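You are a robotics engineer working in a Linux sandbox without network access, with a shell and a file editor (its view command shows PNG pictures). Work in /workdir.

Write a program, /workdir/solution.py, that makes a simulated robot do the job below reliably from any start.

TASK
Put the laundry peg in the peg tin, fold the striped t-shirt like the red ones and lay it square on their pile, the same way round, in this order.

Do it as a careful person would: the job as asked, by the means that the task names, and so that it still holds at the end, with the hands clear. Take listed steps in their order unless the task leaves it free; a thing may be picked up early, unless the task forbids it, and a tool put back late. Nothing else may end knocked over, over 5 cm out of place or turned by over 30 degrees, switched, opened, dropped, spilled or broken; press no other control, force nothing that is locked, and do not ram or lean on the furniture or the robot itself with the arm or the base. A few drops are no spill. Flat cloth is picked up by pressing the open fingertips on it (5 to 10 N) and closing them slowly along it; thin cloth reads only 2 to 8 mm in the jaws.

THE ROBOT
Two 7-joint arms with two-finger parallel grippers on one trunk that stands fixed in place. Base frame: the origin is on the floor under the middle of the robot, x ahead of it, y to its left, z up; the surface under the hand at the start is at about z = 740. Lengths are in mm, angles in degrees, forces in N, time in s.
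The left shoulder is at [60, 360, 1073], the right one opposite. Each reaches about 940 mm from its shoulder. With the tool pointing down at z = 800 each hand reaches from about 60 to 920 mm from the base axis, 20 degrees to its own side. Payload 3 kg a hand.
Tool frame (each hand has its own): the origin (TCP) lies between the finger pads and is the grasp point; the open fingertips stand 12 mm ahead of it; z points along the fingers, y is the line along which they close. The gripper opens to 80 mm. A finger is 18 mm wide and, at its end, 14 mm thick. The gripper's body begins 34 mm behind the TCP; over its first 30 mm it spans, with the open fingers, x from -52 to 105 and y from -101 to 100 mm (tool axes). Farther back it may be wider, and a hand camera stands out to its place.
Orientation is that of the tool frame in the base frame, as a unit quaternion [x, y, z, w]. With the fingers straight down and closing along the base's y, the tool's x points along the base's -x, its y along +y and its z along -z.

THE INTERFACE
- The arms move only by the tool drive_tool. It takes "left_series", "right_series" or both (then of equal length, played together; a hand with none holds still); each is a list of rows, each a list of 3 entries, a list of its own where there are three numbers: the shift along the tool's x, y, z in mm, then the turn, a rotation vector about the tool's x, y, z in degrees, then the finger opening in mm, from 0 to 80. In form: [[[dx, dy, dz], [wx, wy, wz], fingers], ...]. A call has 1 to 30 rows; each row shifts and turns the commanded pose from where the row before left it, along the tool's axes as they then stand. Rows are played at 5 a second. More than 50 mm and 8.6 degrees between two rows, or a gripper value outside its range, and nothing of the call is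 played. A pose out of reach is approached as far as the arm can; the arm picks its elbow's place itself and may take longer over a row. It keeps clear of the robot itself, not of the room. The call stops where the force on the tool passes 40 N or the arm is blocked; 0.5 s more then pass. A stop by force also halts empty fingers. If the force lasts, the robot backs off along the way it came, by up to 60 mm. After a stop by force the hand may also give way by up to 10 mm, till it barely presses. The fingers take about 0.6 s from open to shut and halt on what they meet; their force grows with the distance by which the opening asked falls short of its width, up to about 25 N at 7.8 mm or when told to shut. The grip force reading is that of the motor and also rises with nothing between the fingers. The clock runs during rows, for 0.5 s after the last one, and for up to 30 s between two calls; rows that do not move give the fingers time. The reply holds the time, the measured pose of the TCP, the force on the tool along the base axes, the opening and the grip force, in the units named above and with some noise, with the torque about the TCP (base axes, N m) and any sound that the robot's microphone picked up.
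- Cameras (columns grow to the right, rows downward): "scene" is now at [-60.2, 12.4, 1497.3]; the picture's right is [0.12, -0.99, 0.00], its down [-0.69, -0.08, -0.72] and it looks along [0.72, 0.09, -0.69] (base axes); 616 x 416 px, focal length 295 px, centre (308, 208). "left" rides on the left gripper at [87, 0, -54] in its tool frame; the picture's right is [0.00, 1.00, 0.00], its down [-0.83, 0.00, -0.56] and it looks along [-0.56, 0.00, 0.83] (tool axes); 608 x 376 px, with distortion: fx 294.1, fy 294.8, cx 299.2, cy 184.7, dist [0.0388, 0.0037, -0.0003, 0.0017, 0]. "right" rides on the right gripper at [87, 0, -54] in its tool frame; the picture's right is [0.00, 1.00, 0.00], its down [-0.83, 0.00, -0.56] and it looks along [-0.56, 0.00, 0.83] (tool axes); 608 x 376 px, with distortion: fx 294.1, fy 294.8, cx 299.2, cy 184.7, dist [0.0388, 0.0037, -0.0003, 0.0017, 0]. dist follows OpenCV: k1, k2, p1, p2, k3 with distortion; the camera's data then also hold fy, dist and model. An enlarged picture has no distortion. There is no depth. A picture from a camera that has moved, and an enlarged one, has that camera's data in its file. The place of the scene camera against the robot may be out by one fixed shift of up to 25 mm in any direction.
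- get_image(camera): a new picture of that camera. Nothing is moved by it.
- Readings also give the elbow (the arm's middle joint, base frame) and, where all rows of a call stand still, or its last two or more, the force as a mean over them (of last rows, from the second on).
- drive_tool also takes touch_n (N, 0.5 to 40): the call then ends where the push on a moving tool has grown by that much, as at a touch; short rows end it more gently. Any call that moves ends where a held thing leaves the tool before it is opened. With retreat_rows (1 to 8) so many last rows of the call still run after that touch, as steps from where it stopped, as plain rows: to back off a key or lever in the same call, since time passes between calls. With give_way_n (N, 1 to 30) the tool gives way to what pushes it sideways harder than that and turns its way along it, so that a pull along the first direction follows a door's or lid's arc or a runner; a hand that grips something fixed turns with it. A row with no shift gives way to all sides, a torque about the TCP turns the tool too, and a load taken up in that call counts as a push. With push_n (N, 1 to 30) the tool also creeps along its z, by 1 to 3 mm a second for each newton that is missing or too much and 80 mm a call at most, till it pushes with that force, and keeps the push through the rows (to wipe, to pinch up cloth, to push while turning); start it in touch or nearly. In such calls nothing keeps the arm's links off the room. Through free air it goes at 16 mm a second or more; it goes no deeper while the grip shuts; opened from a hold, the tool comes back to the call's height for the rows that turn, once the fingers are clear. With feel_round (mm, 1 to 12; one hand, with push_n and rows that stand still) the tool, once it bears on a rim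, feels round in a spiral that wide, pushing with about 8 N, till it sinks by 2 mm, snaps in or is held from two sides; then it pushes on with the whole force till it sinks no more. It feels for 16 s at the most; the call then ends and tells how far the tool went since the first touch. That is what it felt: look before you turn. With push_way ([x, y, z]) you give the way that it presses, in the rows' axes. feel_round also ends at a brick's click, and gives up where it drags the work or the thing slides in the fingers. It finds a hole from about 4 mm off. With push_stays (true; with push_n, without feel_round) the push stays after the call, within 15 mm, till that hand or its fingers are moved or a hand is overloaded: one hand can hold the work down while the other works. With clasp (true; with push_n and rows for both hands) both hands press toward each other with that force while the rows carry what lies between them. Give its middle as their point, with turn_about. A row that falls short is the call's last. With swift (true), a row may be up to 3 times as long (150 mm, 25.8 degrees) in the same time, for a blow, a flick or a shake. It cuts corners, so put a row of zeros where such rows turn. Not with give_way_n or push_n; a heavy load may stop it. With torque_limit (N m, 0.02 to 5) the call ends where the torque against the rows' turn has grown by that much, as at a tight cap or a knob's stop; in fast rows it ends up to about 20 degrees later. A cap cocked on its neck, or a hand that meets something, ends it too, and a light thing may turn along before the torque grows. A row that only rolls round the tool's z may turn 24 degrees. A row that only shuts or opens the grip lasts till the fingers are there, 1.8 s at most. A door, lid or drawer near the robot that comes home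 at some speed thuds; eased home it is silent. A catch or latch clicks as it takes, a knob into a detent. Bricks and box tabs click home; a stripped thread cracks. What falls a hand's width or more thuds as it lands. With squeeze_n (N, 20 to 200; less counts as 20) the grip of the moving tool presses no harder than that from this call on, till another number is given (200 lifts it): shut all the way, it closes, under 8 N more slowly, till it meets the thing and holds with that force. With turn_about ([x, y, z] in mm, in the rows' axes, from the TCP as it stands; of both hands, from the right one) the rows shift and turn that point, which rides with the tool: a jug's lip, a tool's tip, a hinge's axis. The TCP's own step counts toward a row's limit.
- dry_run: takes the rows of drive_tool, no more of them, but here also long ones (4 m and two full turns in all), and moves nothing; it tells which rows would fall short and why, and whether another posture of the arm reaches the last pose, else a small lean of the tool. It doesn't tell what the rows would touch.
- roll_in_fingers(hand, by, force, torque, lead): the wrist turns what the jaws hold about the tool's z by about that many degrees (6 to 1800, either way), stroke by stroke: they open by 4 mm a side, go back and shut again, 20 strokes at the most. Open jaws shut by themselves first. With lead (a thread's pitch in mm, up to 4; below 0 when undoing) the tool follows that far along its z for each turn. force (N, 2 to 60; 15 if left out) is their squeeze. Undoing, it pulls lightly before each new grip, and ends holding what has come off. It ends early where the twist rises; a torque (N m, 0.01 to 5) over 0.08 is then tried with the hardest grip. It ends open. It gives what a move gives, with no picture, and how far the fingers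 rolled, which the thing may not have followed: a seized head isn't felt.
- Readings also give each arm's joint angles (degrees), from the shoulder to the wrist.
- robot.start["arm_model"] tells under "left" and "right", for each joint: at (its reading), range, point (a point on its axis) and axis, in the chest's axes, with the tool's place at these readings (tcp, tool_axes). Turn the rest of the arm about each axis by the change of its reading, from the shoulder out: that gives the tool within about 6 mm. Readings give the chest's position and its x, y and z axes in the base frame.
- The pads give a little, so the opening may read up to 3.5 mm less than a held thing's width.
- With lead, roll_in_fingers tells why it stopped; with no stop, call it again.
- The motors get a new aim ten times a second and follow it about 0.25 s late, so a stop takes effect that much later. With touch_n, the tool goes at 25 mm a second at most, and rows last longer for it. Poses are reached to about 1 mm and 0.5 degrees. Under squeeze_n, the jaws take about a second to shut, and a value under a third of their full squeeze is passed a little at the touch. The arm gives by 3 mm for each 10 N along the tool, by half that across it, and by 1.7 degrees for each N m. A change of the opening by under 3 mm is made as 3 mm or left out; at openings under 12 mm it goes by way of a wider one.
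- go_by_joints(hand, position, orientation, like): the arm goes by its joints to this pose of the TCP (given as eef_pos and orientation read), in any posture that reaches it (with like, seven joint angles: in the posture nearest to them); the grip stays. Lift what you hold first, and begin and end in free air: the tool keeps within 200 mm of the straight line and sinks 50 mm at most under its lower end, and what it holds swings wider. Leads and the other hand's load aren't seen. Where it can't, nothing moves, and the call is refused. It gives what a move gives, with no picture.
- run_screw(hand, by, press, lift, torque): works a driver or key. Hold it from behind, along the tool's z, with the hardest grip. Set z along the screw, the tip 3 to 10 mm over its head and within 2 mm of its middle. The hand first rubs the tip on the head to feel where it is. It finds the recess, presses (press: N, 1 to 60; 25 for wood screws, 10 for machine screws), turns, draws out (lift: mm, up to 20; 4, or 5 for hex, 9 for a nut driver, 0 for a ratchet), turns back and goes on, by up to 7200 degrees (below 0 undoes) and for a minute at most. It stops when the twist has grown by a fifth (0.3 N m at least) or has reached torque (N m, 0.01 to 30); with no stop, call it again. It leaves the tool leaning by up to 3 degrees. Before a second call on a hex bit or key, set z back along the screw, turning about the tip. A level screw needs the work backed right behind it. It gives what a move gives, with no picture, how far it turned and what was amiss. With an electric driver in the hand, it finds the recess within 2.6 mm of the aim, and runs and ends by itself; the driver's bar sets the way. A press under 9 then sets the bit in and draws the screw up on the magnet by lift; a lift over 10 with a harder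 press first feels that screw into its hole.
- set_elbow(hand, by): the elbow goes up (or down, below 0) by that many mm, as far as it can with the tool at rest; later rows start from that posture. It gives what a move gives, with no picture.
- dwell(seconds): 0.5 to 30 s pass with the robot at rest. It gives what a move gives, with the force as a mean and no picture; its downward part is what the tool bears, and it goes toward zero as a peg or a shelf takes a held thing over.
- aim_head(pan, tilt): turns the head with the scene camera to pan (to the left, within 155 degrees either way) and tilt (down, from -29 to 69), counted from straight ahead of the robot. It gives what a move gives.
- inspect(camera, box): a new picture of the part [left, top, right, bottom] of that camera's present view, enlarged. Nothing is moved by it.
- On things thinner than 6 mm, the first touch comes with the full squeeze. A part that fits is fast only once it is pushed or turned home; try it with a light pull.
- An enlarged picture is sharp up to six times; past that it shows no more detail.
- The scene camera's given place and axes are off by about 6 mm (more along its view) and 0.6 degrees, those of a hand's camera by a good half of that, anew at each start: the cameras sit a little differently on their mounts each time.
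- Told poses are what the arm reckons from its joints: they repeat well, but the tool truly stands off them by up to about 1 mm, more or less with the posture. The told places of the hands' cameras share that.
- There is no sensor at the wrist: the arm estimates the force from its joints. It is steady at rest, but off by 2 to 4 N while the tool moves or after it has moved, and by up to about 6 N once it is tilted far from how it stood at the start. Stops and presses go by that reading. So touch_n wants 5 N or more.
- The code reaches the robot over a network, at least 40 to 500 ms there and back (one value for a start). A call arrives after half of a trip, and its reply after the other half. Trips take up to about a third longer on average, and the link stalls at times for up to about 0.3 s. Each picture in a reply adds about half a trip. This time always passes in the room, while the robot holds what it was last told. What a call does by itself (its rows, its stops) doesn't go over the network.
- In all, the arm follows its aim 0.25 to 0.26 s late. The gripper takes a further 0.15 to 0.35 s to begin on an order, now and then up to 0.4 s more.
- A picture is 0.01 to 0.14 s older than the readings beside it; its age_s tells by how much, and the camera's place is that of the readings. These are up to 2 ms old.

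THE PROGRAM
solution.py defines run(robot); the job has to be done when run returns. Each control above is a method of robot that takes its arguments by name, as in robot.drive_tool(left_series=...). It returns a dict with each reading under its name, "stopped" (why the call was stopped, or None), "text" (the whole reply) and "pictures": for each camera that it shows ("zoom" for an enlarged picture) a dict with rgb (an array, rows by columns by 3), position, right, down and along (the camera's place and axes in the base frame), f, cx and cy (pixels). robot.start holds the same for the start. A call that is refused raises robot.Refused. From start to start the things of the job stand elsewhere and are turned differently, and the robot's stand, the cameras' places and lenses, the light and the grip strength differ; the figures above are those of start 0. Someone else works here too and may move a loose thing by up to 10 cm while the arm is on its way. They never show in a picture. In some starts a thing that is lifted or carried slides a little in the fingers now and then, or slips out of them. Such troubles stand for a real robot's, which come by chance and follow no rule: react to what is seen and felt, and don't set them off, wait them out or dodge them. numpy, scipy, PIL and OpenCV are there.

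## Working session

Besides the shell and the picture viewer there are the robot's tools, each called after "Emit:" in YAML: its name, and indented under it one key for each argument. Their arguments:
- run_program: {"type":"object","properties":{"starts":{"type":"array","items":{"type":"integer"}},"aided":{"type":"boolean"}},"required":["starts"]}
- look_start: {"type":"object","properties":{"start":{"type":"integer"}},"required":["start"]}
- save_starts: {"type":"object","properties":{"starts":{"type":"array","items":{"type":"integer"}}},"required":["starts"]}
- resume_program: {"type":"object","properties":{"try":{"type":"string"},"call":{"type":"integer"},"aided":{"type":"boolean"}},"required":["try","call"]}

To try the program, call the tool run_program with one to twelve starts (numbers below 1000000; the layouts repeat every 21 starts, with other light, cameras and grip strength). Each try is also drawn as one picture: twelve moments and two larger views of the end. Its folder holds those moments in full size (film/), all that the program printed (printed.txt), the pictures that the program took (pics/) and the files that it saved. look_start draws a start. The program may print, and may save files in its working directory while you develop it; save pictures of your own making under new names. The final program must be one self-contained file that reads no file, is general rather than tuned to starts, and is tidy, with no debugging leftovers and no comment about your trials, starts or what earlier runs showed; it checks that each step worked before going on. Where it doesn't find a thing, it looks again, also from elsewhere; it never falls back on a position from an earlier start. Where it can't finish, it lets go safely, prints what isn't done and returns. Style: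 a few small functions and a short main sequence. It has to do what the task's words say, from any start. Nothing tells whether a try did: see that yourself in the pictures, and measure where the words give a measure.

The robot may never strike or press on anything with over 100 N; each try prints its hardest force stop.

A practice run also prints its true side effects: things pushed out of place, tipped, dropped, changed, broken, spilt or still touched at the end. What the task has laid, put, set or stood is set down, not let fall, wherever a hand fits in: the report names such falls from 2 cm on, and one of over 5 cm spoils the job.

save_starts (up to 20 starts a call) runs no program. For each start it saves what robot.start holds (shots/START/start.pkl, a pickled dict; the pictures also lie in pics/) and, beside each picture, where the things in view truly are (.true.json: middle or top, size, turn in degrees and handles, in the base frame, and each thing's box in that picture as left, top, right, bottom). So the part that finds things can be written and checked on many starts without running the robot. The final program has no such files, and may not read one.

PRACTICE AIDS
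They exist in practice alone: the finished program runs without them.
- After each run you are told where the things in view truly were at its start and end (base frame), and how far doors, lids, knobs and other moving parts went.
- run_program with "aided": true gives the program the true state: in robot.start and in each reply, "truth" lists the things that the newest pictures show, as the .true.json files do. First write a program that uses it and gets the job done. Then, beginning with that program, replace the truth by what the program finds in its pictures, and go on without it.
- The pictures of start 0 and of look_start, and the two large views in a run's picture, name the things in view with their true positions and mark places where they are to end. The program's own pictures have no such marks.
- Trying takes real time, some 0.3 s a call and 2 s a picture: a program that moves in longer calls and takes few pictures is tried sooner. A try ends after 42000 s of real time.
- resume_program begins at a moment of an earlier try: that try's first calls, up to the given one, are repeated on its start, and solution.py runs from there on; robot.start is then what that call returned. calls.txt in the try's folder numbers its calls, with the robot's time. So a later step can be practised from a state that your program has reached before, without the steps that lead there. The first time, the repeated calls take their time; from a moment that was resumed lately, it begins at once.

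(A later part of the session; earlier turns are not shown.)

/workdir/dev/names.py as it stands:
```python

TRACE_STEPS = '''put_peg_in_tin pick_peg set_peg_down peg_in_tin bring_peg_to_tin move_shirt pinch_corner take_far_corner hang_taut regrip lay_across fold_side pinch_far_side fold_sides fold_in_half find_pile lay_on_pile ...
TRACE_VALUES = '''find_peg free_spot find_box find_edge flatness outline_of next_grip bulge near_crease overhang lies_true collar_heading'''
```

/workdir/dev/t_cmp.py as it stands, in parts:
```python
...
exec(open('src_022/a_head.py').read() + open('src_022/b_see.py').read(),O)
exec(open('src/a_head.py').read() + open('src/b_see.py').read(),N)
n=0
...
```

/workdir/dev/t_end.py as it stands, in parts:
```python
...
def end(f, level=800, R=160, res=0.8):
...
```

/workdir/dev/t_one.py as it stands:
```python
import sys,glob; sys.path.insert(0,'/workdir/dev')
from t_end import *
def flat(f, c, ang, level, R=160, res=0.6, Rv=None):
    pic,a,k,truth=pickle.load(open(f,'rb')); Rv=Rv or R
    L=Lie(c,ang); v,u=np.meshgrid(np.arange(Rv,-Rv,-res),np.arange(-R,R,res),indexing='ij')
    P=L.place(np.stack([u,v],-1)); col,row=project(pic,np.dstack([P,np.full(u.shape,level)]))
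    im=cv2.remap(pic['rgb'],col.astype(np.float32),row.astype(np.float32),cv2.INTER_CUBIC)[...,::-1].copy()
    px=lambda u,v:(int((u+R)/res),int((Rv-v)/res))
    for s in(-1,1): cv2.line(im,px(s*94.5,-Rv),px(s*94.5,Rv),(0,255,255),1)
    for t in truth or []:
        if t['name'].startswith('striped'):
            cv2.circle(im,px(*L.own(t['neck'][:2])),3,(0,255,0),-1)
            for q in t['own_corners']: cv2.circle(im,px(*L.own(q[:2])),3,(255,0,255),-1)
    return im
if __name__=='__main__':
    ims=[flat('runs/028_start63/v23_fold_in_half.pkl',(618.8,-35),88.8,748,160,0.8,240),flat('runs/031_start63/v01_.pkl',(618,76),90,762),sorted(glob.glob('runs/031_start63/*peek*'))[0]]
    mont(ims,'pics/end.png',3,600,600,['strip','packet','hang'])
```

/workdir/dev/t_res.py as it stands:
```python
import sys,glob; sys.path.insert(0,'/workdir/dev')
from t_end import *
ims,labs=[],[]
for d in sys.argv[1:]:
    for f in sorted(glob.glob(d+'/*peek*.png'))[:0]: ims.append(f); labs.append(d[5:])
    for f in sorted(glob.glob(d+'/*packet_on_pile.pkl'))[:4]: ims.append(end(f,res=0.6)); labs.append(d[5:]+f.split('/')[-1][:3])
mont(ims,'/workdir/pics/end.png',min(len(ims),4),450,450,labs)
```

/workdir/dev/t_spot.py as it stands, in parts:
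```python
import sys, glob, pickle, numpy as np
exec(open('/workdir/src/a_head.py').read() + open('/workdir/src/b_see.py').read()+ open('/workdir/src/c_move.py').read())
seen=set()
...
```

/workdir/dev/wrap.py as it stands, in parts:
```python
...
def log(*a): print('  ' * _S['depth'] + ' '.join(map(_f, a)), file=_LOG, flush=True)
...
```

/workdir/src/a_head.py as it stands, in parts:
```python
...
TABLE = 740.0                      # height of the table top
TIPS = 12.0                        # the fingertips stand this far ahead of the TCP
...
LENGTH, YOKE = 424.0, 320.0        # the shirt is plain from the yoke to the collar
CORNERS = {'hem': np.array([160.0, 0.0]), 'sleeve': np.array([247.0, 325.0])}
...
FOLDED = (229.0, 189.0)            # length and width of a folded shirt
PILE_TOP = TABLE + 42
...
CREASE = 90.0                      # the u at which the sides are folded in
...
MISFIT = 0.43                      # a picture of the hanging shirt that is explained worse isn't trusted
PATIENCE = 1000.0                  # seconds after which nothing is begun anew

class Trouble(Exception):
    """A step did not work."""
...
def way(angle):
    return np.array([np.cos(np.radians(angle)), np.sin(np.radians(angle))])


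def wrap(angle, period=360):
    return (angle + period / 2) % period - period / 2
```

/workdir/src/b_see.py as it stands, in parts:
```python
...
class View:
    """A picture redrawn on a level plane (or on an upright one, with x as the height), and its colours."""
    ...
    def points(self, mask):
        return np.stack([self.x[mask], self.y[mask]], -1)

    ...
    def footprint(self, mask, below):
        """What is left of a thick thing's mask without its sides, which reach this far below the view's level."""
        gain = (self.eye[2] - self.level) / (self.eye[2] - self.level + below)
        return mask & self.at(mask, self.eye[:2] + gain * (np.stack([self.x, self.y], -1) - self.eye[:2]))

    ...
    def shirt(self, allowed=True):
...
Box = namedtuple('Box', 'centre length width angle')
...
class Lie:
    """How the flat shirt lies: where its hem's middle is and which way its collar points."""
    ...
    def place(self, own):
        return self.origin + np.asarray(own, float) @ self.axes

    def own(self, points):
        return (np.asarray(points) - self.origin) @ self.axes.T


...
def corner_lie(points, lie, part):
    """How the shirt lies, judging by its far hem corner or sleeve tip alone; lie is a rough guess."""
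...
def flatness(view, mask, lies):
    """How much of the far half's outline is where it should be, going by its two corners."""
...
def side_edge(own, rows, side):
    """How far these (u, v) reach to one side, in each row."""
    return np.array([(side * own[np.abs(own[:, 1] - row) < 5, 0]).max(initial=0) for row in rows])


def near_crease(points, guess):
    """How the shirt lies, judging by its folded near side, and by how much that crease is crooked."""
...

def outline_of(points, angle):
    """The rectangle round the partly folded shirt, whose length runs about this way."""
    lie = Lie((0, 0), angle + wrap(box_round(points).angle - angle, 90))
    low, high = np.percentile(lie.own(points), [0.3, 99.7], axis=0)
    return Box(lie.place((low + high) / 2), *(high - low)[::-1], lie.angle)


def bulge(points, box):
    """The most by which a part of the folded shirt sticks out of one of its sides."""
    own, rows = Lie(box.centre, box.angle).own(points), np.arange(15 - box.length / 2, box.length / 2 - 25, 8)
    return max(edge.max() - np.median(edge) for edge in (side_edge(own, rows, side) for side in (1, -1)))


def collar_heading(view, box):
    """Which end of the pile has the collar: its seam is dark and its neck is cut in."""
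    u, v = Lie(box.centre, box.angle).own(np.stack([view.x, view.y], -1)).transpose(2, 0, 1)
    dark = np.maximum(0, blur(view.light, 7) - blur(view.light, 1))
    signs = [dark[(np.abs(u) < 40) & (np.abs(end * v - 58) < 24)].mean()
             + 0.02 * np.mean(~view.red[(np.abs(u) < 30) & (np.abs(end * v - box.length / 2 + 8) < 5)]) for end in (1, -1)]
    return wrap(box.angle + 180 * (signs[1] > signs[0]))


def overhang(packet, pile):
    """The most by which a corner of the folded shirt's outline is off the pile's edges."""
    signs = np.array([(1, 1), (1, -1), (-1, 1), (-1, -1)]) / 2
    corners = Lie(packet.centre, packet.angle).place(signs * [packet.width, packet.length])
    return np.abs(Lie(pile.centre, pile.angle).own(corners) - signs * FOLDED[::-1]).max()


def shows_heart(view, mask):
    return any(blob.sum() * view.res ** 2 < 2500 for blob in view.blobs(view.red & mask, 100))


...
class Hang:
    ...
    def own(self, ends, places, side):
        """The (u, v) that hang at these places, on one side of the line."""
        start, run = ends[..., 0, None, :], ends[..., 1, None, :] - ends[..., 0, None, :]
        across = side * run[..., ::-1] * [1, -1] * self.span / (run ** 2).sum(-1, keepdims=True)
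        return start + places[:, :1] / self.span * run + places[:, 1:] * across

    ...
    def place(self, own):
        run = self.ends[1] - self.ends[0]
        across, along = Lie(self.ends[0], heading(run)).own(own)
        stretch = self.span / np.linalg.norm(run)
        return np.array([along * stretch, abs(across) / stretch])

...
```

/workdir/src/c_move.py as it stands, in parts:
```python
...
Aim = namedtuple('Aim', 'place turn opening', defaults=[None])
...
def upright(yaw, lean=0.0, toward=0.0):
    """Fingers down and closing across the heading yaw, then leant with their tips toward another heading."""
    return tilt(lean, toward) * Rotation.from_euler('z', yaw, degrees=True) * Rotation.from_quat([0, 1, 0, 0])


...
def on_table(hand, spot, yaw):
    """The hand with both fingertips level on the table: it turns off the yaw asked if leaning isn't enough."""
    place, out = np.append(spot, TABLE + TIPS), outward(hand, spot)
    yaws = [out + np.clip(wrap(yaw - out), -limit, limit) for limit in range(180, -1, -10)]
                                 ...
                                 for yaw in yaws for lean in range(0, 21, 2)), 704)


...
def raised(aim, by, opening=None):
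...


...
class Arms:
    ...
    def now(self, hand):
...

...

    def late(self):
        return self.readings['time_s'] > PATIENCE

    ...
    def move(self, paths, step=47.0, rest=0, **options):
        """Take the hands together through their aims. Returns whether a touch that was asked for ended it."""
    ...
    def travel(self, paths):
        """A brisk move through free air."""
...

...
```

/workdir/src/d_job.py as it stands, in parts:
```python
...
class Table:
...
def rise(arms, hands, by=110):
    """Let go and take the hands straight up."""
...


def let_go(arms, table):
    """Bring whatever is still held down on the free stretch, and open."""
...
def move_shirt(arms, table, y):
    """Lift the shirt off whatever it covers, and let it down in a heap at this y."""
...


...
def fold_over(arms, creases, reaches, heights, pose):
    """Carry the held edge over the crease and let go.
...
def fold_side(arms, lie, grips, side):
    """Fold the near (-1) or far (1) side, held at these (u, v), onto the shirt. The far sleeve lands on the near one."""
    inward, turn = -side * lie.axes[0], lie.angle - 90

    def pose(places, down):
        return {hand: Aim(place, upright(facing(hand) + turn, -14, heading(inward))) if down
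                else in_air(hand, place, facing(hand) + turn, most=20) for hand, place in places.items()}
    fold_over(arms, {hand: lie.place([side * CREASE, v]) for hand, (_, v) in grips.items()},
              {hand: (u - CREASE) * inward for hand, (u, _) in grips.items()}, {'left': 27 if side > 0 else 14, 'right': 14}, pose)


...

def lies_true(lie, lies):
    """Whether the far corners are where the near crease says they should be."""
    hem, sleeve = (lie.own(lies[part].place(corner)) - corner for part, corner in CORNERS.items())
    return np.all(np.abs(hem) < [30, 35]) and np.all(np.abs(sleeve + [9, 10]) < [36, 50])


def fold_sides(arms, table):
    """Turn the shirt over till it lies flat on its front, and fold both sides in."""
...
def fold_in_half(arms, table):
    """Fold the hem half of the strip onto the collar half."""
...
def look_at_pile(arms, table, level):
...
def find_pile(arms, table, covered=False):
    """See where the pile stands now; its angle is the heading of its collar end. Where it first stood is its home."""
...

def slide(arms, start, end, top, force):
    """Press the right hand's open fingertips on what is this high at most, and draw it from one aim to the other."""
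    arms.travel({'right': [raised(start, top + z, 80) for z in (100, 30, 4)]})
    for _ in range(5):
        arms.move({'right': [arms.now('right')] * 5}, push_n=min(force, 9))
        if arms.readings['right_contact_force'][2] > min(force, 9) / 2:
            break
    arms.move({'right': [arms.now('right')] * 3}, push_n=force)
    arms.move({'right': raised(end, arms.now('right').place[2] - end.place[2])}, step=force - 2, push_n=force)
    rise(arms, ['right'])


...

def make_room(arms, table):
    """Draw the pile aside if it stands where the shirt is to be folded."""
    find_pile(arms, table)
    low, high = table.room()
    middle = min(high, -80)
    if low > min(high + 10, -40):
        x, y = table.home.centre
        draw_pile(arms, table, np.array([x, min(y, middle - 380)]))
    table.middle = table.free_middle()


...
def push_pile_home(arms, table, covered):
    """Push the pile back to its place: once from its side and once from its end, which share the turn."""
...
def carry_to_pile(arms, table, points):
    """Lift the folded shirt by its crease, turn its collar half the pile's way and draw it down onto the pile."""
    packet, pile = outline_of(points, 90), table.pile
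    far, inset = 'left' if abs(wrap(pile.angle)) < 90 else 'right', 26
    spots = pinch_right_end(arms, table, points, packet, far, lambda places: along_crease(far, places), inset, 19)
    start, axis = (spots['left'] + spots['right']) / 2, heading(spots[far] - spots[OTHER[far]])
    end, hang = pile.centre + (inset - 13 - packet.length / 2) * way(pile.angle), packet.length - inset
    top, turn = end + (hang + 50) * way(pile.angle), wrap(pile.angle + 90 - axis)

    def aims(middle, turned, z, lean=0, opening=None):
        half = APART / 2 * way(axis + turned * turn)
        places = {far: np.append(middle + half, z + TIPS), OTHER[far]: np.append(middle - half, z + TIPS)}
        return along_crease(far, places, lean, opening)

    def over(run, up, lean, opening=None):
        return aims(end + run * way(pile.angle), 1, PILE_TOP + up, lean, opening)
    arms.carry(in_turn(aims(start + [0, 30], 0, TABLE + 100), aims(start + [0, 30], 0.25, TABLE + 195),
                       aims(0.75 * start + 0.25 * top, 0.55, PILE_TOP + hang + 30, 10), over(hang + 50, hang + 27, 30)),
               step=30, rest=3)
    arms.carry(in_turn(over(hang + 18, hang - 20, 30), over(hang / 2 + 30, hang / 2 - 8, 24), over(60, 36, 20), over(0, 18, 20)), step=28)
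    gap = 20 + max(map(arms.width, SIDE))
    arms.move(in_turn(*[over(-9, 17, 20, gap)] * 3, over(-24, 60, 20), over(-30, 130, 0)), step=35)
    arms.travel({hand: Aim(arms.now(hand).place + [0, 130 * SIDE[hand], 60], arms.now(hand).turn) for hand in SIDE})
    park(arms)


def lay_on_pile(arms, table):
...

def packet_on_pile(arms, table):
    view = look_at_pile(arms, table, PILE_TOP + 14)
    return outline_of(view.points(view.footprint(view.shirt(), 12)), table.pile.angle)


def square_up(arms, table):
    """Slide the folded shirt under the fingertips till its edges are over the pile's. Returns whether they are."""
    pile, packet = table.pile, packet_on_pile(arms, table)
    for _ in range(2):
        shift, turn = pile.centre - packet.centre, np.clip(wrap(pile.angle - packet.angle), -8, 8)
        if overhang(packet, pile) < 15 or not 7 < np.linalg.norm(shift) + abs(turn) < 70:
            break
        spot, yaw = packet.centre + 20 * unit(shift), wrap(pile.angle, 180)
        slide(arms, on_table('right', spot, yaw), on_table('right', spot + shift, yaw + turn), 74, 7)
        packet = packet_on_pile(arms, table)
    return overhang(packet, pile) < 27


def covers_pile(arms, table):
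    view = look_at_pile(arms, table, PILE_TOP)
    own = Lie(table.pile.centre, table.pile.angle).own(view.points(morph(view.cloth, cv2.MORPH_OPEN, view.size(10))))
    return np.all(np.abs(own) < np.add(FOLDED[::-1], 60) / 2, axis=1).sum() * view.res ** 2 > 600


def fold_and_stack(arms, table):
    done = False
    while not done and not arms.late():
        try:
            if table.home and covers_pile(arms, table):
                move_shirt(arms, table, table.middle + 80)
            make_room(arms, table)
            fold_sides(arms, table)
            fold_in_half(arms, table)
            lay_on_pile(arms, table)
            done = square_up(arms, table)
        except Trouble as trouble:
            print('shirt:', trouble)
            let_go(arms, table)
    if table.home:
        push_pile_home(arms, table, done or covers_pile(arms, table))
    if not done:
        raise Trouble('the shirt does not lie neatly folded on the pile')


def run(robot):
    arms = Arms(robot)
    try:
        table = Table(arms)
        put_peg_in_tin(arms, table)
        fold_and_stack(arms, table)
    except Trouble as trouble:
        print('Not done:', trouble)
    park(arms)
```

```bash
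cd /workdir && grep -v "view\|< packet" runs/033_start63/log.txt | cut -c1-300 | tail -44; python3 dev/t_res.py runs/032_start63 runs/033_start63
```

```text
  truth (621.00,64.00,755.00) ((675.00,124.00,761.00),(565.00,147.00,774.00),(631.00,93.00,752.00),(653.00,91.00,753.00)) neck (624.00,184.00,743.00) open 0.28 top 784.00 {c:((702.00,-31.00,758.00),(707.00,155.00,747.00),(529.00,160.00,756.00),(524.00,-34.00,754.00))}
> carry_to_pile . . [..]
  < outline_of ([618.0, 76.0],214.00,190.00,90.00)
  > pinch_right_end . . [..] ([618.0, 76.0],214.00,190.00,90.00) left <function carry_to_pile.<locals>.<lambda> at 0x7f675543bb00> 26 19
    #4 t236.6 r29 swift L[379,520,1102] F[0,0,0] w80.1 g0 q[-55,-39,24,147,16,70,-41] R[380,-520,1101] F[0,-1,-1] w80.1 g0 q[-13,-36,-12,148,-7,68,-20] 
    #5 t239.8 r40 swift L[691,103,882] F[0,-1,-1] w80.1 g0 q[-12,45,42,94,-35,55,-139] R[543,-155,882] F[-1,0,0] w80.1 g0 q[20,12,0,141,-42,11,60] 
    #6 t241.6 r83 swift L[693,-25,771] F[0,0,0] w41.1 g0 q[8,65,35,72,-39,55,-132] R[542,-23,771] F[0,-1,-1] w41.1 g0 q[38,35,-7,122,-52,10,85] 
    #7 t244.9 r229 push_n L[694,-5,762] F[0,1,6] w6.5 g31 q[6,64,34,75,-40,53,-132] R[546,-2,762] F[-1,-1,5] w5.7 g31 q[39,38,-6,119,-50,10,85] 
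  < pinch_right_end {l:[692.0, -5.0],r:[542.0, -3.0]}
  #8 t250.6 r422 L[772,-143,1006] F[-1,-1,1] w5.7 g31 q[33,55,10,54,-42,47,-19] R[799,-290,1007] F[-1,-1,0] w5.5 g31 q[-34,35,43,100,5,28,-112] 
    truth (801.00,-213.00,906.00) ((779.00,-152.00,836.00),(781.00,-274.00,832.00),(809.00,-197.00,864.00),(795.00,-180.00,861.00)) neck (821.00,-205.00,773.00) open 0.09 top 1015.00 {c:((764.00,-290.00,832.00),(824.00,-304.00,969.00),(827.00,-144.00,904.00),(762.00,-119.00,847.00))}
  #10 t254.0 r519 L[539,-185,813] F[0,-1,2] w5.7 g31 q[40,48,14,89,-44,41,1] R[565,-332,813] F[1,0,0] w5.5 g31 q[-56,34,51,144,7,3,-123] 
    truth (640.00,-244.00,796.00) ((682.00,-157.00,786.00),(703.00,-301.00,791.00),(690.00,-224.00,802.00),(679.00,-193.00,798.00)) neck (769.00,-229.00,779.00) open 0.30 top 825.00 {c:((569.00,-351.00,808.00),(760.00,-324.00,790.00),(741.00,-153.00,795.00),(540.00,-174.00,812.00))}
  #12 t256.4 r561 L[509,-189,923] F[-1,0,-1] w25.7 g0 q[29,41,28,86,-21,59,-18] R[535,-338,923] F[-2,-1,1] w25.5 g0 q[-73,11,70,139,14,43,-113] 
  #13 t257.6 r563 swift L[510,-60,982] F[-1,0,0] w25.7 g0 q[14,19,32,110,-12,54,-29] R[535,-468,983] F[0,-2,1] w25.5 g0 q[-85,4,67,130,17,59,-127] 
  #14 t260.0 r567 swift L[382,520,1103] F[0,0,0] w80.1 g0 q[-26,-35,0,147,-1,68,-26] R[381,-519,1099] F[0,-2,0] w80.1 g0 q[-88,-57,48,145,40,83,-63] 
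  #15 t262.5 r575 hand position orientation like 
> packet_on_pile . .
  #16 t264.1 r580 swift L[471,446,1020] F[-2,1,-1] w80.1 g0 q[-11,-18,0,147,0,52,-57] R[634,-242,1068] F[0,-2,0] w80.1 g0 q[-12,15,26,99,-4,79,15] 
    truth (640.00,-244.00,796.00) ((682.00,-157.00,786.00),(704.00,-302.00,790.00),(691.00,-223.00,801.00),(678.00,-193.00,798.00)) neck (767.00,-228.00,777.00) open 0.31 top 826.00 {c:((557.00,-347.00,806.00),(761.00,-323.00,791.00),(740.00,-151.00,794.00),(526.00,-179.00,800.00))}
  reds [([643, -241], 11), ([643, -232], 8)]
  < outline_of ([646.7, -245.9],234.10,209.65,9.46)
  < overhang 15.28
  EDGES {1: [97, 98, 99, 99, 98, 99, 99, 101, 103, 104, 106, 108, 108, 110, 111, 112, 112, 112, 111, 109, 104], -1: [83, 84, 84, 84, 85, 90, 92, 94, 96, 97, 100, 101, 104, 106, 106, 97, 84, 84, 84, 82, 79]} 15.28
#18 t266.8 r588 swift R[719,-371,818] F[-1,0,2] w30.4 g0 q[-26,43,27,101,-27,43,-85] 
#19 t269.6 r623 R[719,-368,797] F[0,1,2] w30.4 g0 q[-24,45,26,100,-28,41,-84] 
#20 t270.9 r625 swift R[718,-367,918] F[0,0,1] w30.4 g0 q[-28,33,31,101,-21,52,-88] 
> packet_on_pile . .
  #21 t272.9 r630 swift L[470,446,1020] F[0,0,0] w80.1 g0 q[-11,-19,0,147,0,52,-57] R[634,-242,1071] F[0,-1,-1] w79.8 g0 q[-10,15,23,99,-3,79,14] 
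    truth (640.00,-242.00,796.00) ((682.00,-157.00,786.00),(700.00,-292.00,792.00),(691.00,-222.00,800.00),(678.00,-193.00,798.00)) neck (766.00,-226.00,775.00) open 0.30 top 826.00 {c:((558.00,-347.00,807.00),(757.00,-317.00,789.00),(740.00,-150.00,793.00),(526.00,-179.00,800.00))}
  reds [([643, -241], 11), ([643, -232], 8)]
  < outline_of ([645.6, -242.3],233.67,200.04,11.31)
  < overhang 8.03
  EDGES {1: [97, 98, 99, 97, 97, 97, 97, 99, 99, 101, 100, 101, 101, 101, 100, 101, 100, 100, 99, 97, 94], -1: [83, 85, 84, 84, 85, 90, 92, 94, 97, 97, 100, 101, 104, 105, 106, 96, 84, 83, 84, 82, 79]} 8.03
#23 t275.5 r637 swift R[645,-107,816] F[0,-2,0] w30.4 g0 q[-6,41,31,106,-30,41,-58] 
#24 t278.1 r671 R[647,-110,797] F[1,-2,1] w30.4 g0 q[-5,44,30,105,-32,41,-57] 
#25 t279.3 r674 swift R[646,-111,917] F[1,-2,0] w30.4 g0 q[-10,31,37,106,-24,50,-62] 
> packet_on_pile . .
  #26 t281.3 r679 swift L[470,446,1020] F[0,0,0] w80.1 g0 q[-11,-18,0,146,0,52,-56] R[634,-243,1069] F[0,-1,0] w79.8 g0 q[-10,14,23,99,-3,78,14] 
    truth (640.00,-243.00,797.00) ((681.00,-168.00,786.00),(700.00,-293.00,792.00),(691.00,-223.00,800.00),(678.00,-193.00,799.00)) neck (766.00,-226.00,775.00) open 0.29 top 830.00 {c:((558.00,-347.00,807.00),(757.00,-317.00,789.00),(739.00,-150.00,794.00),(527.00,-178.00,801.00))}
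  reds [([643, -241], 11), ([643, -232], 8)]
  < outline_of ([647.8, -247.9],234.40,187.41,10.62)
  < overhang 7.81
  EDGES {1: [97, 98, 99, 97, 97, 97, 97, 98, 99, 100, 100, 101, 101, 101, 100, 101, 101, 100, 99, 98, 94], -1: [84, 85, 84, 84, 84, 87, 89, 90, 90, 90, 90, 88, 88, 88, 87, 83, 82, 83, 84, 82, 79]} 7.81
```

View /workdir/pics/end.png

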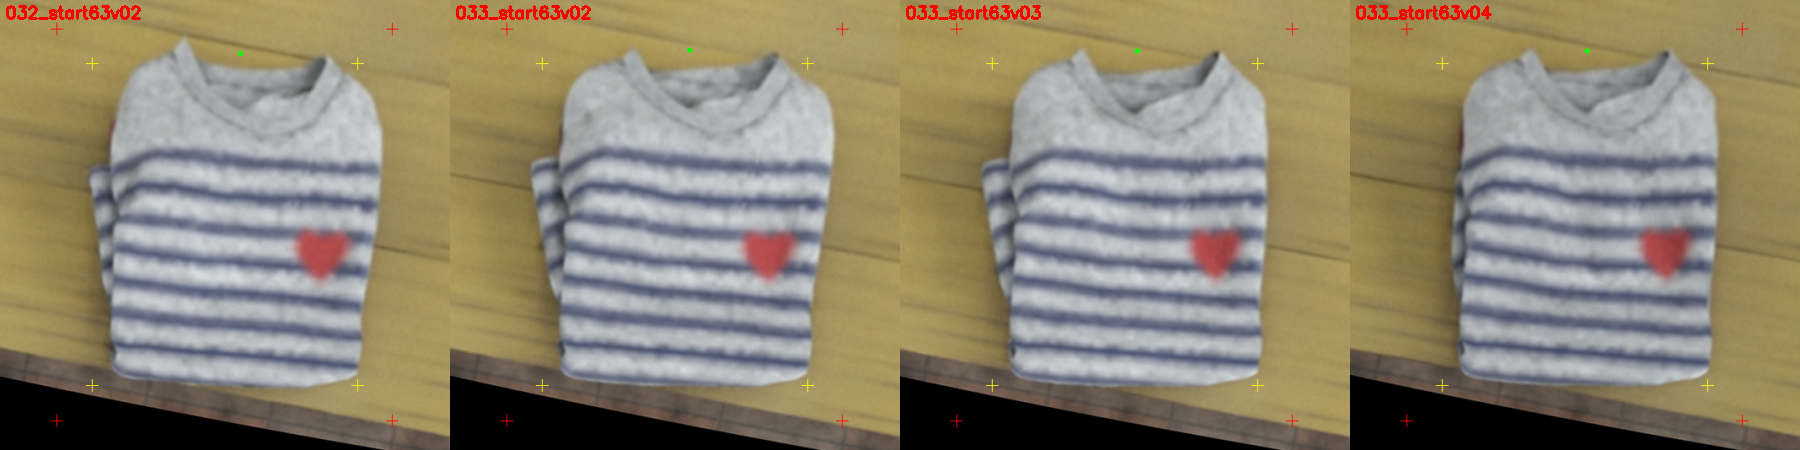

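```bash
cd /workdir && cat > dev/t_neck.py <<'E'
import sys,glob,re; sys.path.insert(0,'/workdir/dev')
from t_one import *
def view(f):
    pic,a,k,truth=pickle.load(open(f,'rb')); return View(pic,*a,**k),truth
def neck_offset(own):
    us=np.arange(-70,72,4.0); top=np.array([own[np.abs(own[:,0]-u)<3,1].max(initial=0) for u in np.arange(-110,112,4.0)])
    shape=np.interp(np.abs(us),[0,30,45,147],[416,418,424,385])
    errs=[]
    for k in range(len(top)-len(us)+1):
        d=top[k:k+len(us)]-shape; errs.append(np.abs(d-np.polyval(np.polyfit(us,d,1),us)).mean())
    return -40+4*np.argmin(errs),min(errs)
for d in sorted(glob.glob(sys.argv[1])):
    txt=open(d+'/log.txt').read()
    for m in re.finditer(r'< lay_across Lie\(\[([-\d.]+), ([-\d.]+)\],([-\d.]+)\).*?view (v\d+_fold_sides)(.*?)(?=> hang_taut|> fold_in_half|$)',txt,re.S):
        g=Lie((float(m[1]),float(m[2])),float(m[3]))
        if g.angle<0: continue
        try: v,t=view(f'{d}/{m[4]}.pkl'); mask=v.shirt()
        except Exception: continue
        P=v.points(mask); lies={p:corner_lie(P,g,p) for p in CORNERS}; flat=flatness(v,mask,lies); lie,cr=near_crease(P,g)
        if flat<0.6 or cr>16: continue
        T=[x for x in t if x['name'].startswith('striped')][0]
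        hem,sl=(lie.own(lies[p].place(c))-c for p,c in CORNERS.items())
        print(d[5:],m[4][:3],'flat %.2f cr %.0f'%(flat,cr),'neck',lie.own(T['neck'][:2]).round(),'hem',hem.round(),'sleeve',sl.round(),'true',lies_true(lie,lies),'est %d %.1f'%neck_offset(lie.own(P)),'FOLDED' if '> fold_side' in m[5] else '')
E
python3 dev/t_neck.py 'runs/028_start*'
```

```text
028_start63 v18 flat 0.84 cr 16 neck [-28. 328.] hem [-4. 52.] sleeve [-66.  21.] true False est -16 3.4 
028_start63 v20 flat 0.88 cr 4 neck [ 18. 417.] hem [11. 19.] sleeve [ 15. -23.] true True est 16 3.2 
028_start63 v22 flat 0.83 cr 3 neck [  3. 426.] hem [ 3. 13.] sleeve [-11. -20.] true True est -8 2.0 FOLDED
028_start66 v16 flat 0.66 cr 9 neck [-41. 379.] hem [-45. -24.] sleeve [-23. -14.] true False est -20 2.5 
028_start66 v18 flat 0.94 cr 4 neck [  3. 408.] hem [-11.   9.] sleeve [-16. -25.] true True est 8 2.0 
028_start66 v28 flat 0.67 cr 2 neck [  8. 398.] hem [-1.  6.] sleeve [ -7. -38.] true True est 8 2.3 
028_start66 v30 flat 0.67 cr 3 neck [  3. 401.] hem [-18.  -1.] sleeve [-21. -56.] true True est -4 1.7 FOLDED
028_start69 v31 flat 1.00 cr 5 neck [  1. 421.] hem [-15.   8.] sleeve [-1. -6.] true True est 4 2.3 
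028_start69 v33 flat 1.00 cr 3 neck [-29. 419.] hem [-3.  7.] sleeve [-14.   5.] true True est -24 1.5 FOLDED
028_start71 v53 flat 0.69 cr 4 neck [ -9. 400.] hem [-8.  6.] sleeve [-38. -50.] true True est -16 2.6 FOLDED
028_start72 v26 flat 0.62 cr 6 neck [-62. 352.] hem [-8.  2.] sleeve [-58.  21.] true False est 40 2.3 
028_start72 v28 flat 1.00 cr 3 neck [ 11. 417.] hem [-9.  4.] sleeve [ 8. -7.] true True est 4 3.5 
028_start72 v30 flat 1.00 cr 9 neck [-48. 430.] hem [-19.  25.] sleeve [-46.  12.] true False est 40 2.0 
028_start72 v32 flat 0.71 cr 3 neck [ 18. 388.] hem [-16.  -0.] sleeve [-16. -45.] true True est 16 3.9 
028_start72 v34 flat 0.72 cr 4 neck [-13. 406.] hem [-6. 13.] sleeve [-35. -35.] true True est -20 2.5 FOLDED
028_start73 v20 flat 0.95 cr 6 neck [ -4. 416.] hem [-10.  21.] sleeve [0. 5.] true True est -8 1.7 
028_start73 v22 flat 0.79 cr 2 neck [-38. 418.] hem [-20.  13.] sleeve [-45. -18.] true True est 40 4.3 
028_start73 v24 flat 1.00 cr 3 neck [ -2. 424.] hem [ 3. 27.] sleeve [-3.  5.] true True est -8 2.8 
028_start73 v26 flat 1.00 cr 2 neck [ 14. 416.] hem [ 2. -7.] sleeve [  1. -21.] true True est 4 1.8 FOLDED
028_start74 v21 flat 0.95 cr 7 neck [ 11. 398.] hem [-36.  -1.] sleeve [ -3. -24.] true False est 8 2.9 
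028_start74 v27 flat 1.00 cr 4 neck [-25. 427.] hem [-3. 32.] sleeve [-18.  14.] true True est -20 3.1 
028_start74 v31 flat 0.88 cr 3 neck [  5. 418.] hem [-11.  12.] sleeve [-24. -17.] true True est -4 1.5 FOLDED
028_start77 v18 flat 0.82 cr 10 neck [-10. 334.] hem [17. 34.] sleeve [-26.  30.] true True est -16 2.1 
028_start77 v20 flat 0.76 cr 2 neck [ 16. 409.] hem [ 7. -1.] sleeve [ -3. -45.] true True est 12 1.6 FOLDED
028_start82 v22 flat 0.78 cr 7 neck [-31. 413.] hem [-24.  28.] sleeve [-47. -18.] true False est -16 4.3 
028_start82 v24 flat 1.00 cr 6 neck [ 18. 427.] hem [-1. -4.] sleeve [ 1. -8.] true True est -4 2.8 FOLDED
028_start83 v15 flat 0.99 cr 11 neck [-47. 399.] hem [-46.  -3.] sleeve [-45. -22.] true False est 40 4.3 
028_start83 v17 flat 0.96 cr 4 neck [  2. 424.] hem [ 9. 36.] sleeve [7. 7.] true False est 16 3.6 
028_start83 v23 flat 0.64 cr 6 neck [  5. 411.] hem [-3.  8.] sleeve [-26. -46.] true True est -8 2.4 FOLDED
```

```bash
cd /workdir && python3 - <<'E'
p='src/b_see.py'; s=open(p).read()
s=s.replace('''def outline_of(points, angle):''','''def neck_offset(own):
    """The u at which the top edge of these (u, v) looks most like a collar between two shoulders."""
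    top, across = own[own[:, 1] > YOKE, ::-1], np.arange(-70, 72, 4.0)
    shape = np.interp(np.abs(across), [0, 30, 45, 147], [416, 418, 424, 385])

    def misfit(shift):
        gaps = side_edge(top, across + shift, 1) - shape
        return np.abs(gaps - np.polyval(np.polyfit(across, gaps, 1), across)).mean()
    return min(range(-40, 41, 4), key=misfit)


def outline_of(points, angle):''')
open(p,'w').write(s)

p='src/a_head.py'; s=open(p).read()
s=s.replace("PATIENCE = 1000.0                  # seconds after which nothing is begun anew","PATIENCE = 1100.0                  # seconds after which nothing is begun anew")
open(p,'w').write(s)

p='src/c_move.py'; s=open(p).read()
s=s.replace('''    def late(self):
        return self.readings['time_s'] > PATIENCE''','''    def late(self, needed=0):
        return self.readings['time_s'] + needed > PATIENCE''')
open(p,'w').write(s)

p='src/d_job.py'; s=open(p).read()
s=s.replace("top, turn = end + (hang + 50) * way(pile.angle)","top, turn = end + (hang + 35) * way(pile.angle)").replace("over(hang + 50, hang + 27, 30)","over(hang + 35, hang + 27, 30)")
s=s.replace("over(hang + 18, hang - 20, 30), over(hang / 2 + 30, hang / 2 - 8, 24), over(60, 36, 20), over(0, 18, 20))","over(hang - 8, hang - 20, 28), over(hang / 2, hang / 2 - 8, 22), over(35, 36, 20), over(0, 18, 20))")
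s=s.replace('''    inward, turn = -side * lie.axes[0], lie.angle - 90

''','''    inward, turn = -side * lie.axes[0], lie.angle - 90
    creases = {'left': CREASE, 'right': CREASE - 7 * (side > 0)}          # the hem end spreads when it is carried

''')
s=s.replace('''    fold_over(arms, {hand: lie.place([side * CREASE, v]) for hand, (_, v) in grips.items()},
              {hand: (u - CREASE) * inward for hand, (u, _) in grips.items()}, {'left': 27 if side > 0 else 14, 'right': 14}, pose)''','''    fold_over(arms, {hand: lie.place([side * creases[hand], v]) for hand, (_, v) in grips.items()},
              {hand: (u - creases[hand]) * inward for hand, (u, _) in grips.items()},
              {'left': 27 if side > 0 else 14, 'right': 14}, pose)''')
s=s.replace('''def lies_true(lie, lies):
    """Whether the far corners are where the near crease says they should be."""
    hem, sleeve = (lie.own(lies[part].place(corner)) - corner for part, corner in CORNERS.items())
    return np.all(np.abs(hem) < [30, 35]) and np.all(np.abs(sleeve + [9, 10]) < [36, 50])''','''def lies_true(points, lie, lies):
    """Whether the far corners and the collar are where the near crease says they should be."""
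    hem, sleeve = (lie.own(lies[part].place(corner)) - corner for part, corner in CORNERS.items())
    return np.all(np.abs([*hem, *(sleeve + [9, 10]), neck_offset(lie.own(points))]) < [30, 35, 36, 50, 22])''')
s=s.replace("lies_true(lie, lies)\n","lies_true(points, lie, lies)\n")
a=s.index("def slide("); b=s.index("def make_room")
s=s[:a]+'''def slide(arms, start, end):
    """Press the right hand's open fingertips on the pile, and draw it from one aim to the other."""
    arms.travel({'right': [raised(start, PILE_TOP - TABLE + z, 80) for z in (100, 30, 4)]})
    for _ in range(5):
        arms.move({'right': [arms.now('right')] * 5}, push_n=9)
        if arms.readings['right_contact_force'][2] > 4.5:
            break
    arms.move({'right': [arms.now('right')] * 3}, push_n=16)
    arms.move({'right': raised(end, arms.now('right').place[2] - end.place[2])}, step=14, push_n=16)
    rise(arms, ['right'])


def draw_pile(arms, table, spot):
    for _ in range(3):
        pile, yaw = table.pile, wrap(table.pile.angle, 180)
        slide(arms, on_table('right', pile.centre, yaw), on_table('right', spot, 10))
        table.pile = pile._replace(centre=spot, angle=pile.angle + 10 - yaw)
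        if np.linalg.norm(find_pile(arms, table).centre - spot) < 35:
            return
    raise Trouble('the pile does not follow the hand')


'''+s[b:]
a=s.index("def packet_on_pile"); b=s.index("def covers_pile")
s=s[:a]+'''def packet_on_pile(arms, table):
    """The points that the folded shirt covers, and whether its front is up."""
    view = look_at_pile(arms, table, PILE_TOP + 14)
    mask = view.shirt()
    return view.points(view.footprint(mask, 12)), shows_heart(view, mask)


def tuck_in(arms, lie, side, row, edge, line):
    """Push one side of the folded shirt from this edge back to the line, with the fingertips just above the pile."""
    def aim(u, up=0):
        return Aim(np.append(lie.place([side * (u + 9), row]), PILE_TOP + TIPS + 3 + up), upright(wrap(lie.angle, 180) + 90), 30)
    arms.travel({'right': [aim(edge + 18, 120), aim(edge + 18, 20)]})
    arms.move({'right': [aim(edge + 18), aim(line - 13), aim(line - 13), aim(edge + 15)]}, step=14)      # it springs back
    arms.travel({'right': aim(edge + 15, 120)})


def square_up(arms, table):
    """Tuck in what sticks out at the folded shirt's sides. Returns whether it then lies square on the pile."""
    lie = Lie(table.pile.centre, table.pile.angle)
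    points, front = packet_on_pile(arms, table)
    for _ in range(5):
        side, row, edge, line = sticking_out(lie.own(points))
        if not 8 < edge - line < 45:
            break
        tuck_in(arms, lie, side, row, edge, line)
        points, front = packet_on_pile(arms, table)
    packet = outline_of(points, lie.angle)
    return front and overhang(packet, table.pile) < 25 and bulge(points, packet) < 15


'''+s[b:]
a=s.index("def fold_and_stack"); b=s.index("def run(")
s=s[:a]+'''def fold_and_stack(arms, table):
    done = covered = False
    while not done and not arms.late(400 if covered else 100):
        try:
            if covered:
                move_shirt(arms, table, table.middle + 80)
            make_room(arms, table)
            fold_sides(arms, table)
            fold_in_half(arms, table)
            lay_on_pile(arms, table)
            done = square_up(arms, table)
        except Trouble as trouble:
            print('shirt:', trouble)
            let_go(arms, table)
        covered = done or covers_pile(arms, table)
    if table.home:
        push_pile_home(arms, table, covered)
    if not done:
        raise Trouble('the shirt does not lie neatly folded on the pile')


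'''+s[b:]
open(p,'w').write(s)

p='src/b_see.py'; s=open(p).read()
s=s.replace('''def collar_heading(view, box):''','''def sticking_out(own):
    """Where these (u, v) stick out most at the pile's sides: the side, the row, how far they reach and how far they should."""
    rows, found = np.arange(-100, 105, 10), []
    for side in (1, -1):
        edge = side_edge(own, rows, side)
        weights = np.maximum(edge - edge.max() + 8, 0) * (np.abs(rows - rows[edge.argmax()]) < 45)
        line = np.clip(np.percentile(edge, 30), FOLDED[1] / 2 - 8, FOLDED[1] / 2 + 8)
        found.append((side, np.clip(np.average(rows, weights=weights), -80, 80), edge.max(), line))
    return max(found, key=lambda spot: spot[2] - spot[3])


def collar_heading(view, box):''')
open(p,'w').write(s)
E
sed -i "s/lies_true collar_heading/lies_true collar_heading neck_offset sticking_out/; s/covers_pile'''/covers_pile tuck_in'''/" dev/names.py
cat > dev/t_sq.py <<'E'
import sys,glob,re; sys.path.insert(0,'/workdir/dev')
from t_one import *
def view(f):
    pic,a,k,truth=pickle.load(open(f,'rb')); return View(pic,*a,**k),truth
for d in sorted(glob.glob(sys.argv[1])):
    txt=open(d+'/log.txt').read()
    for f in sorted(glob.glob(d+'/*packet_on_pile.pkl'))[:int(sys.argv[2])]:
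        v,t=view(f); m=v.shirt(); P=v.points(v.footprint(m,12))
        r=sorted([x for x in t if x['name'].startswith('folded')],key=lambda x:-x['centre'][2])[0]
        pile=Box(np.array(r['centre'][:2]),229,189,wrap(r['yaw']+90,180)); p=outline_of(P,pile.angle)
        print(d[5:],f.split('/')[-1][:3],'heart',shows_heart(v,m),'size %.0f %.0f over %.0f bulge %.0f'%(p.length,p.width,overhang(p,pile),bulge(P,p)),np.round(sticking_out(Lie(pile.centre,pile.angle).own(P))))
E
python3 dev/t_sq.py 'runs/028_start*' 1; python3 dev/t_sq.py 'runs/03[123]_start*' 4; sed -i 's/lies_true(lie,lies)/lies_true(P,lie,lies)/; s/^def neck_offset/def neck0/; s/.est %d %.1f.%neck_offset(lie.own(P))/"est",neck_offset(lie.own(P))/' dev/t_neck.py; python3 dev/t_neck.py 'runs/028_start*' | grep FOLDED
```

```text
028_start63 v28 heart False size 237 209 over 26 bulge 25 [  1.  70. 119.  98.]
028_start66 v36 heart True size 247 192 over 21 bulge 16 [  1.  53. 108.  94.]
028_start69 v39 heart True size 221 193 over 29 bulge 6 [  1.  38. 122. 102.]
028_start72 v40 heart False size 238 201 over 13 bulge 7 [ -1.  15. 104.  89.]
028_start73 v32 heart True size 224 194 over 34 bulge 18 [  1.  33. 106.  86.]
028_start74 v37 heart False size 236 199 over 17 bulge 14 [  1.  56. 104.  87.]
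028_start77 v26 heart False size 233 197 over 18 bulge 16 [  1.  50. 110.  88.]
028_start79 v29 heart True size 213 220 over 28 bulge 11 [ -1.  76. 109.  89.]
028_start82 v30 heart True size 225 186 over 21 bulge 5 [ 1. 28. 96. 87.]
028_start83 v29 heart False size 243 205 over 22 bulge 19 [ -1.  42. 105.  88.]
031_start63 v02 heart True size 237 209 over 31 bulge 21 [ -1.  40. 103.  86.]
032_start63 v02 heart True size 237 202 over 23 bulge 15 [-1. 25. 98. 86.]
033_start63 v02 heart True size 234 210 over 19 bulge 17 [ -1.  30. 104.  86.]
033_start63 v03 heart True size 234 200 over 8 bulge 13 [ -1.  28. 103.  86.]
033_start63 v04 heart True size 234 187 over 9 bulge 4 [  1.  48. 103.  99.]
028_start63 v22 flat 0.83 cr 3 neck [  3. 426.] hem [ 3. 13.] sleeve [-11. -20.] true True est -8 FOLDED
028_start66 v30 flat 0.67 cr 3 neck [  3. 401.] hem [-18.  -1.] sleeve [-21. -56.] true True est -4 FOLDED
028_start69 v33 flat 1.00 cr 3 neck [-29. 419.] hem [-3.  7.] sleeve [-14.   5.] true False est -24 FOLDED
028_start71 v53 flat 0.69 cr 4 neck [ -9. 400.] hem [-8.  6.] sleeve [-38. -50.] true True est -12 FOLDED
028_start72 v34 flat 0.72 cr 4 neck [-13. 406.] hem [-6. 13.] sleeve [-35. -35.] true False est -24 FOLDED
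028_start73 v26 flat 1.00 cr 2 neck [ 14. 416.] hem [ 2. -7.] sleeve [  1. -21.] true True est 4 FOLDED
028_start74 v31 flat 0.88 cr 3 neck [  5. 418.] hem [-11.  12.] sleeve [-24. -17.] true True est -4 FOLDED
028_start77 v20 flat 0.76 cr 2 neck [ 16. 409.] hem [ 7. -1.] sleeve [ -3. -45.] true True est 12 FOLDED
028_start82 v24 flat 1.00 cr 6 neck [ 18. 427.] hem [-1. -4.] sleeve [ 1. -8.] true True est -4 FOLDED
028_start83 v23 flat 0.64 cr 6 neck [  5. 411.] hem [-3.  8.] sleeve [-26. -46.] true True est -8 FOLDED
```

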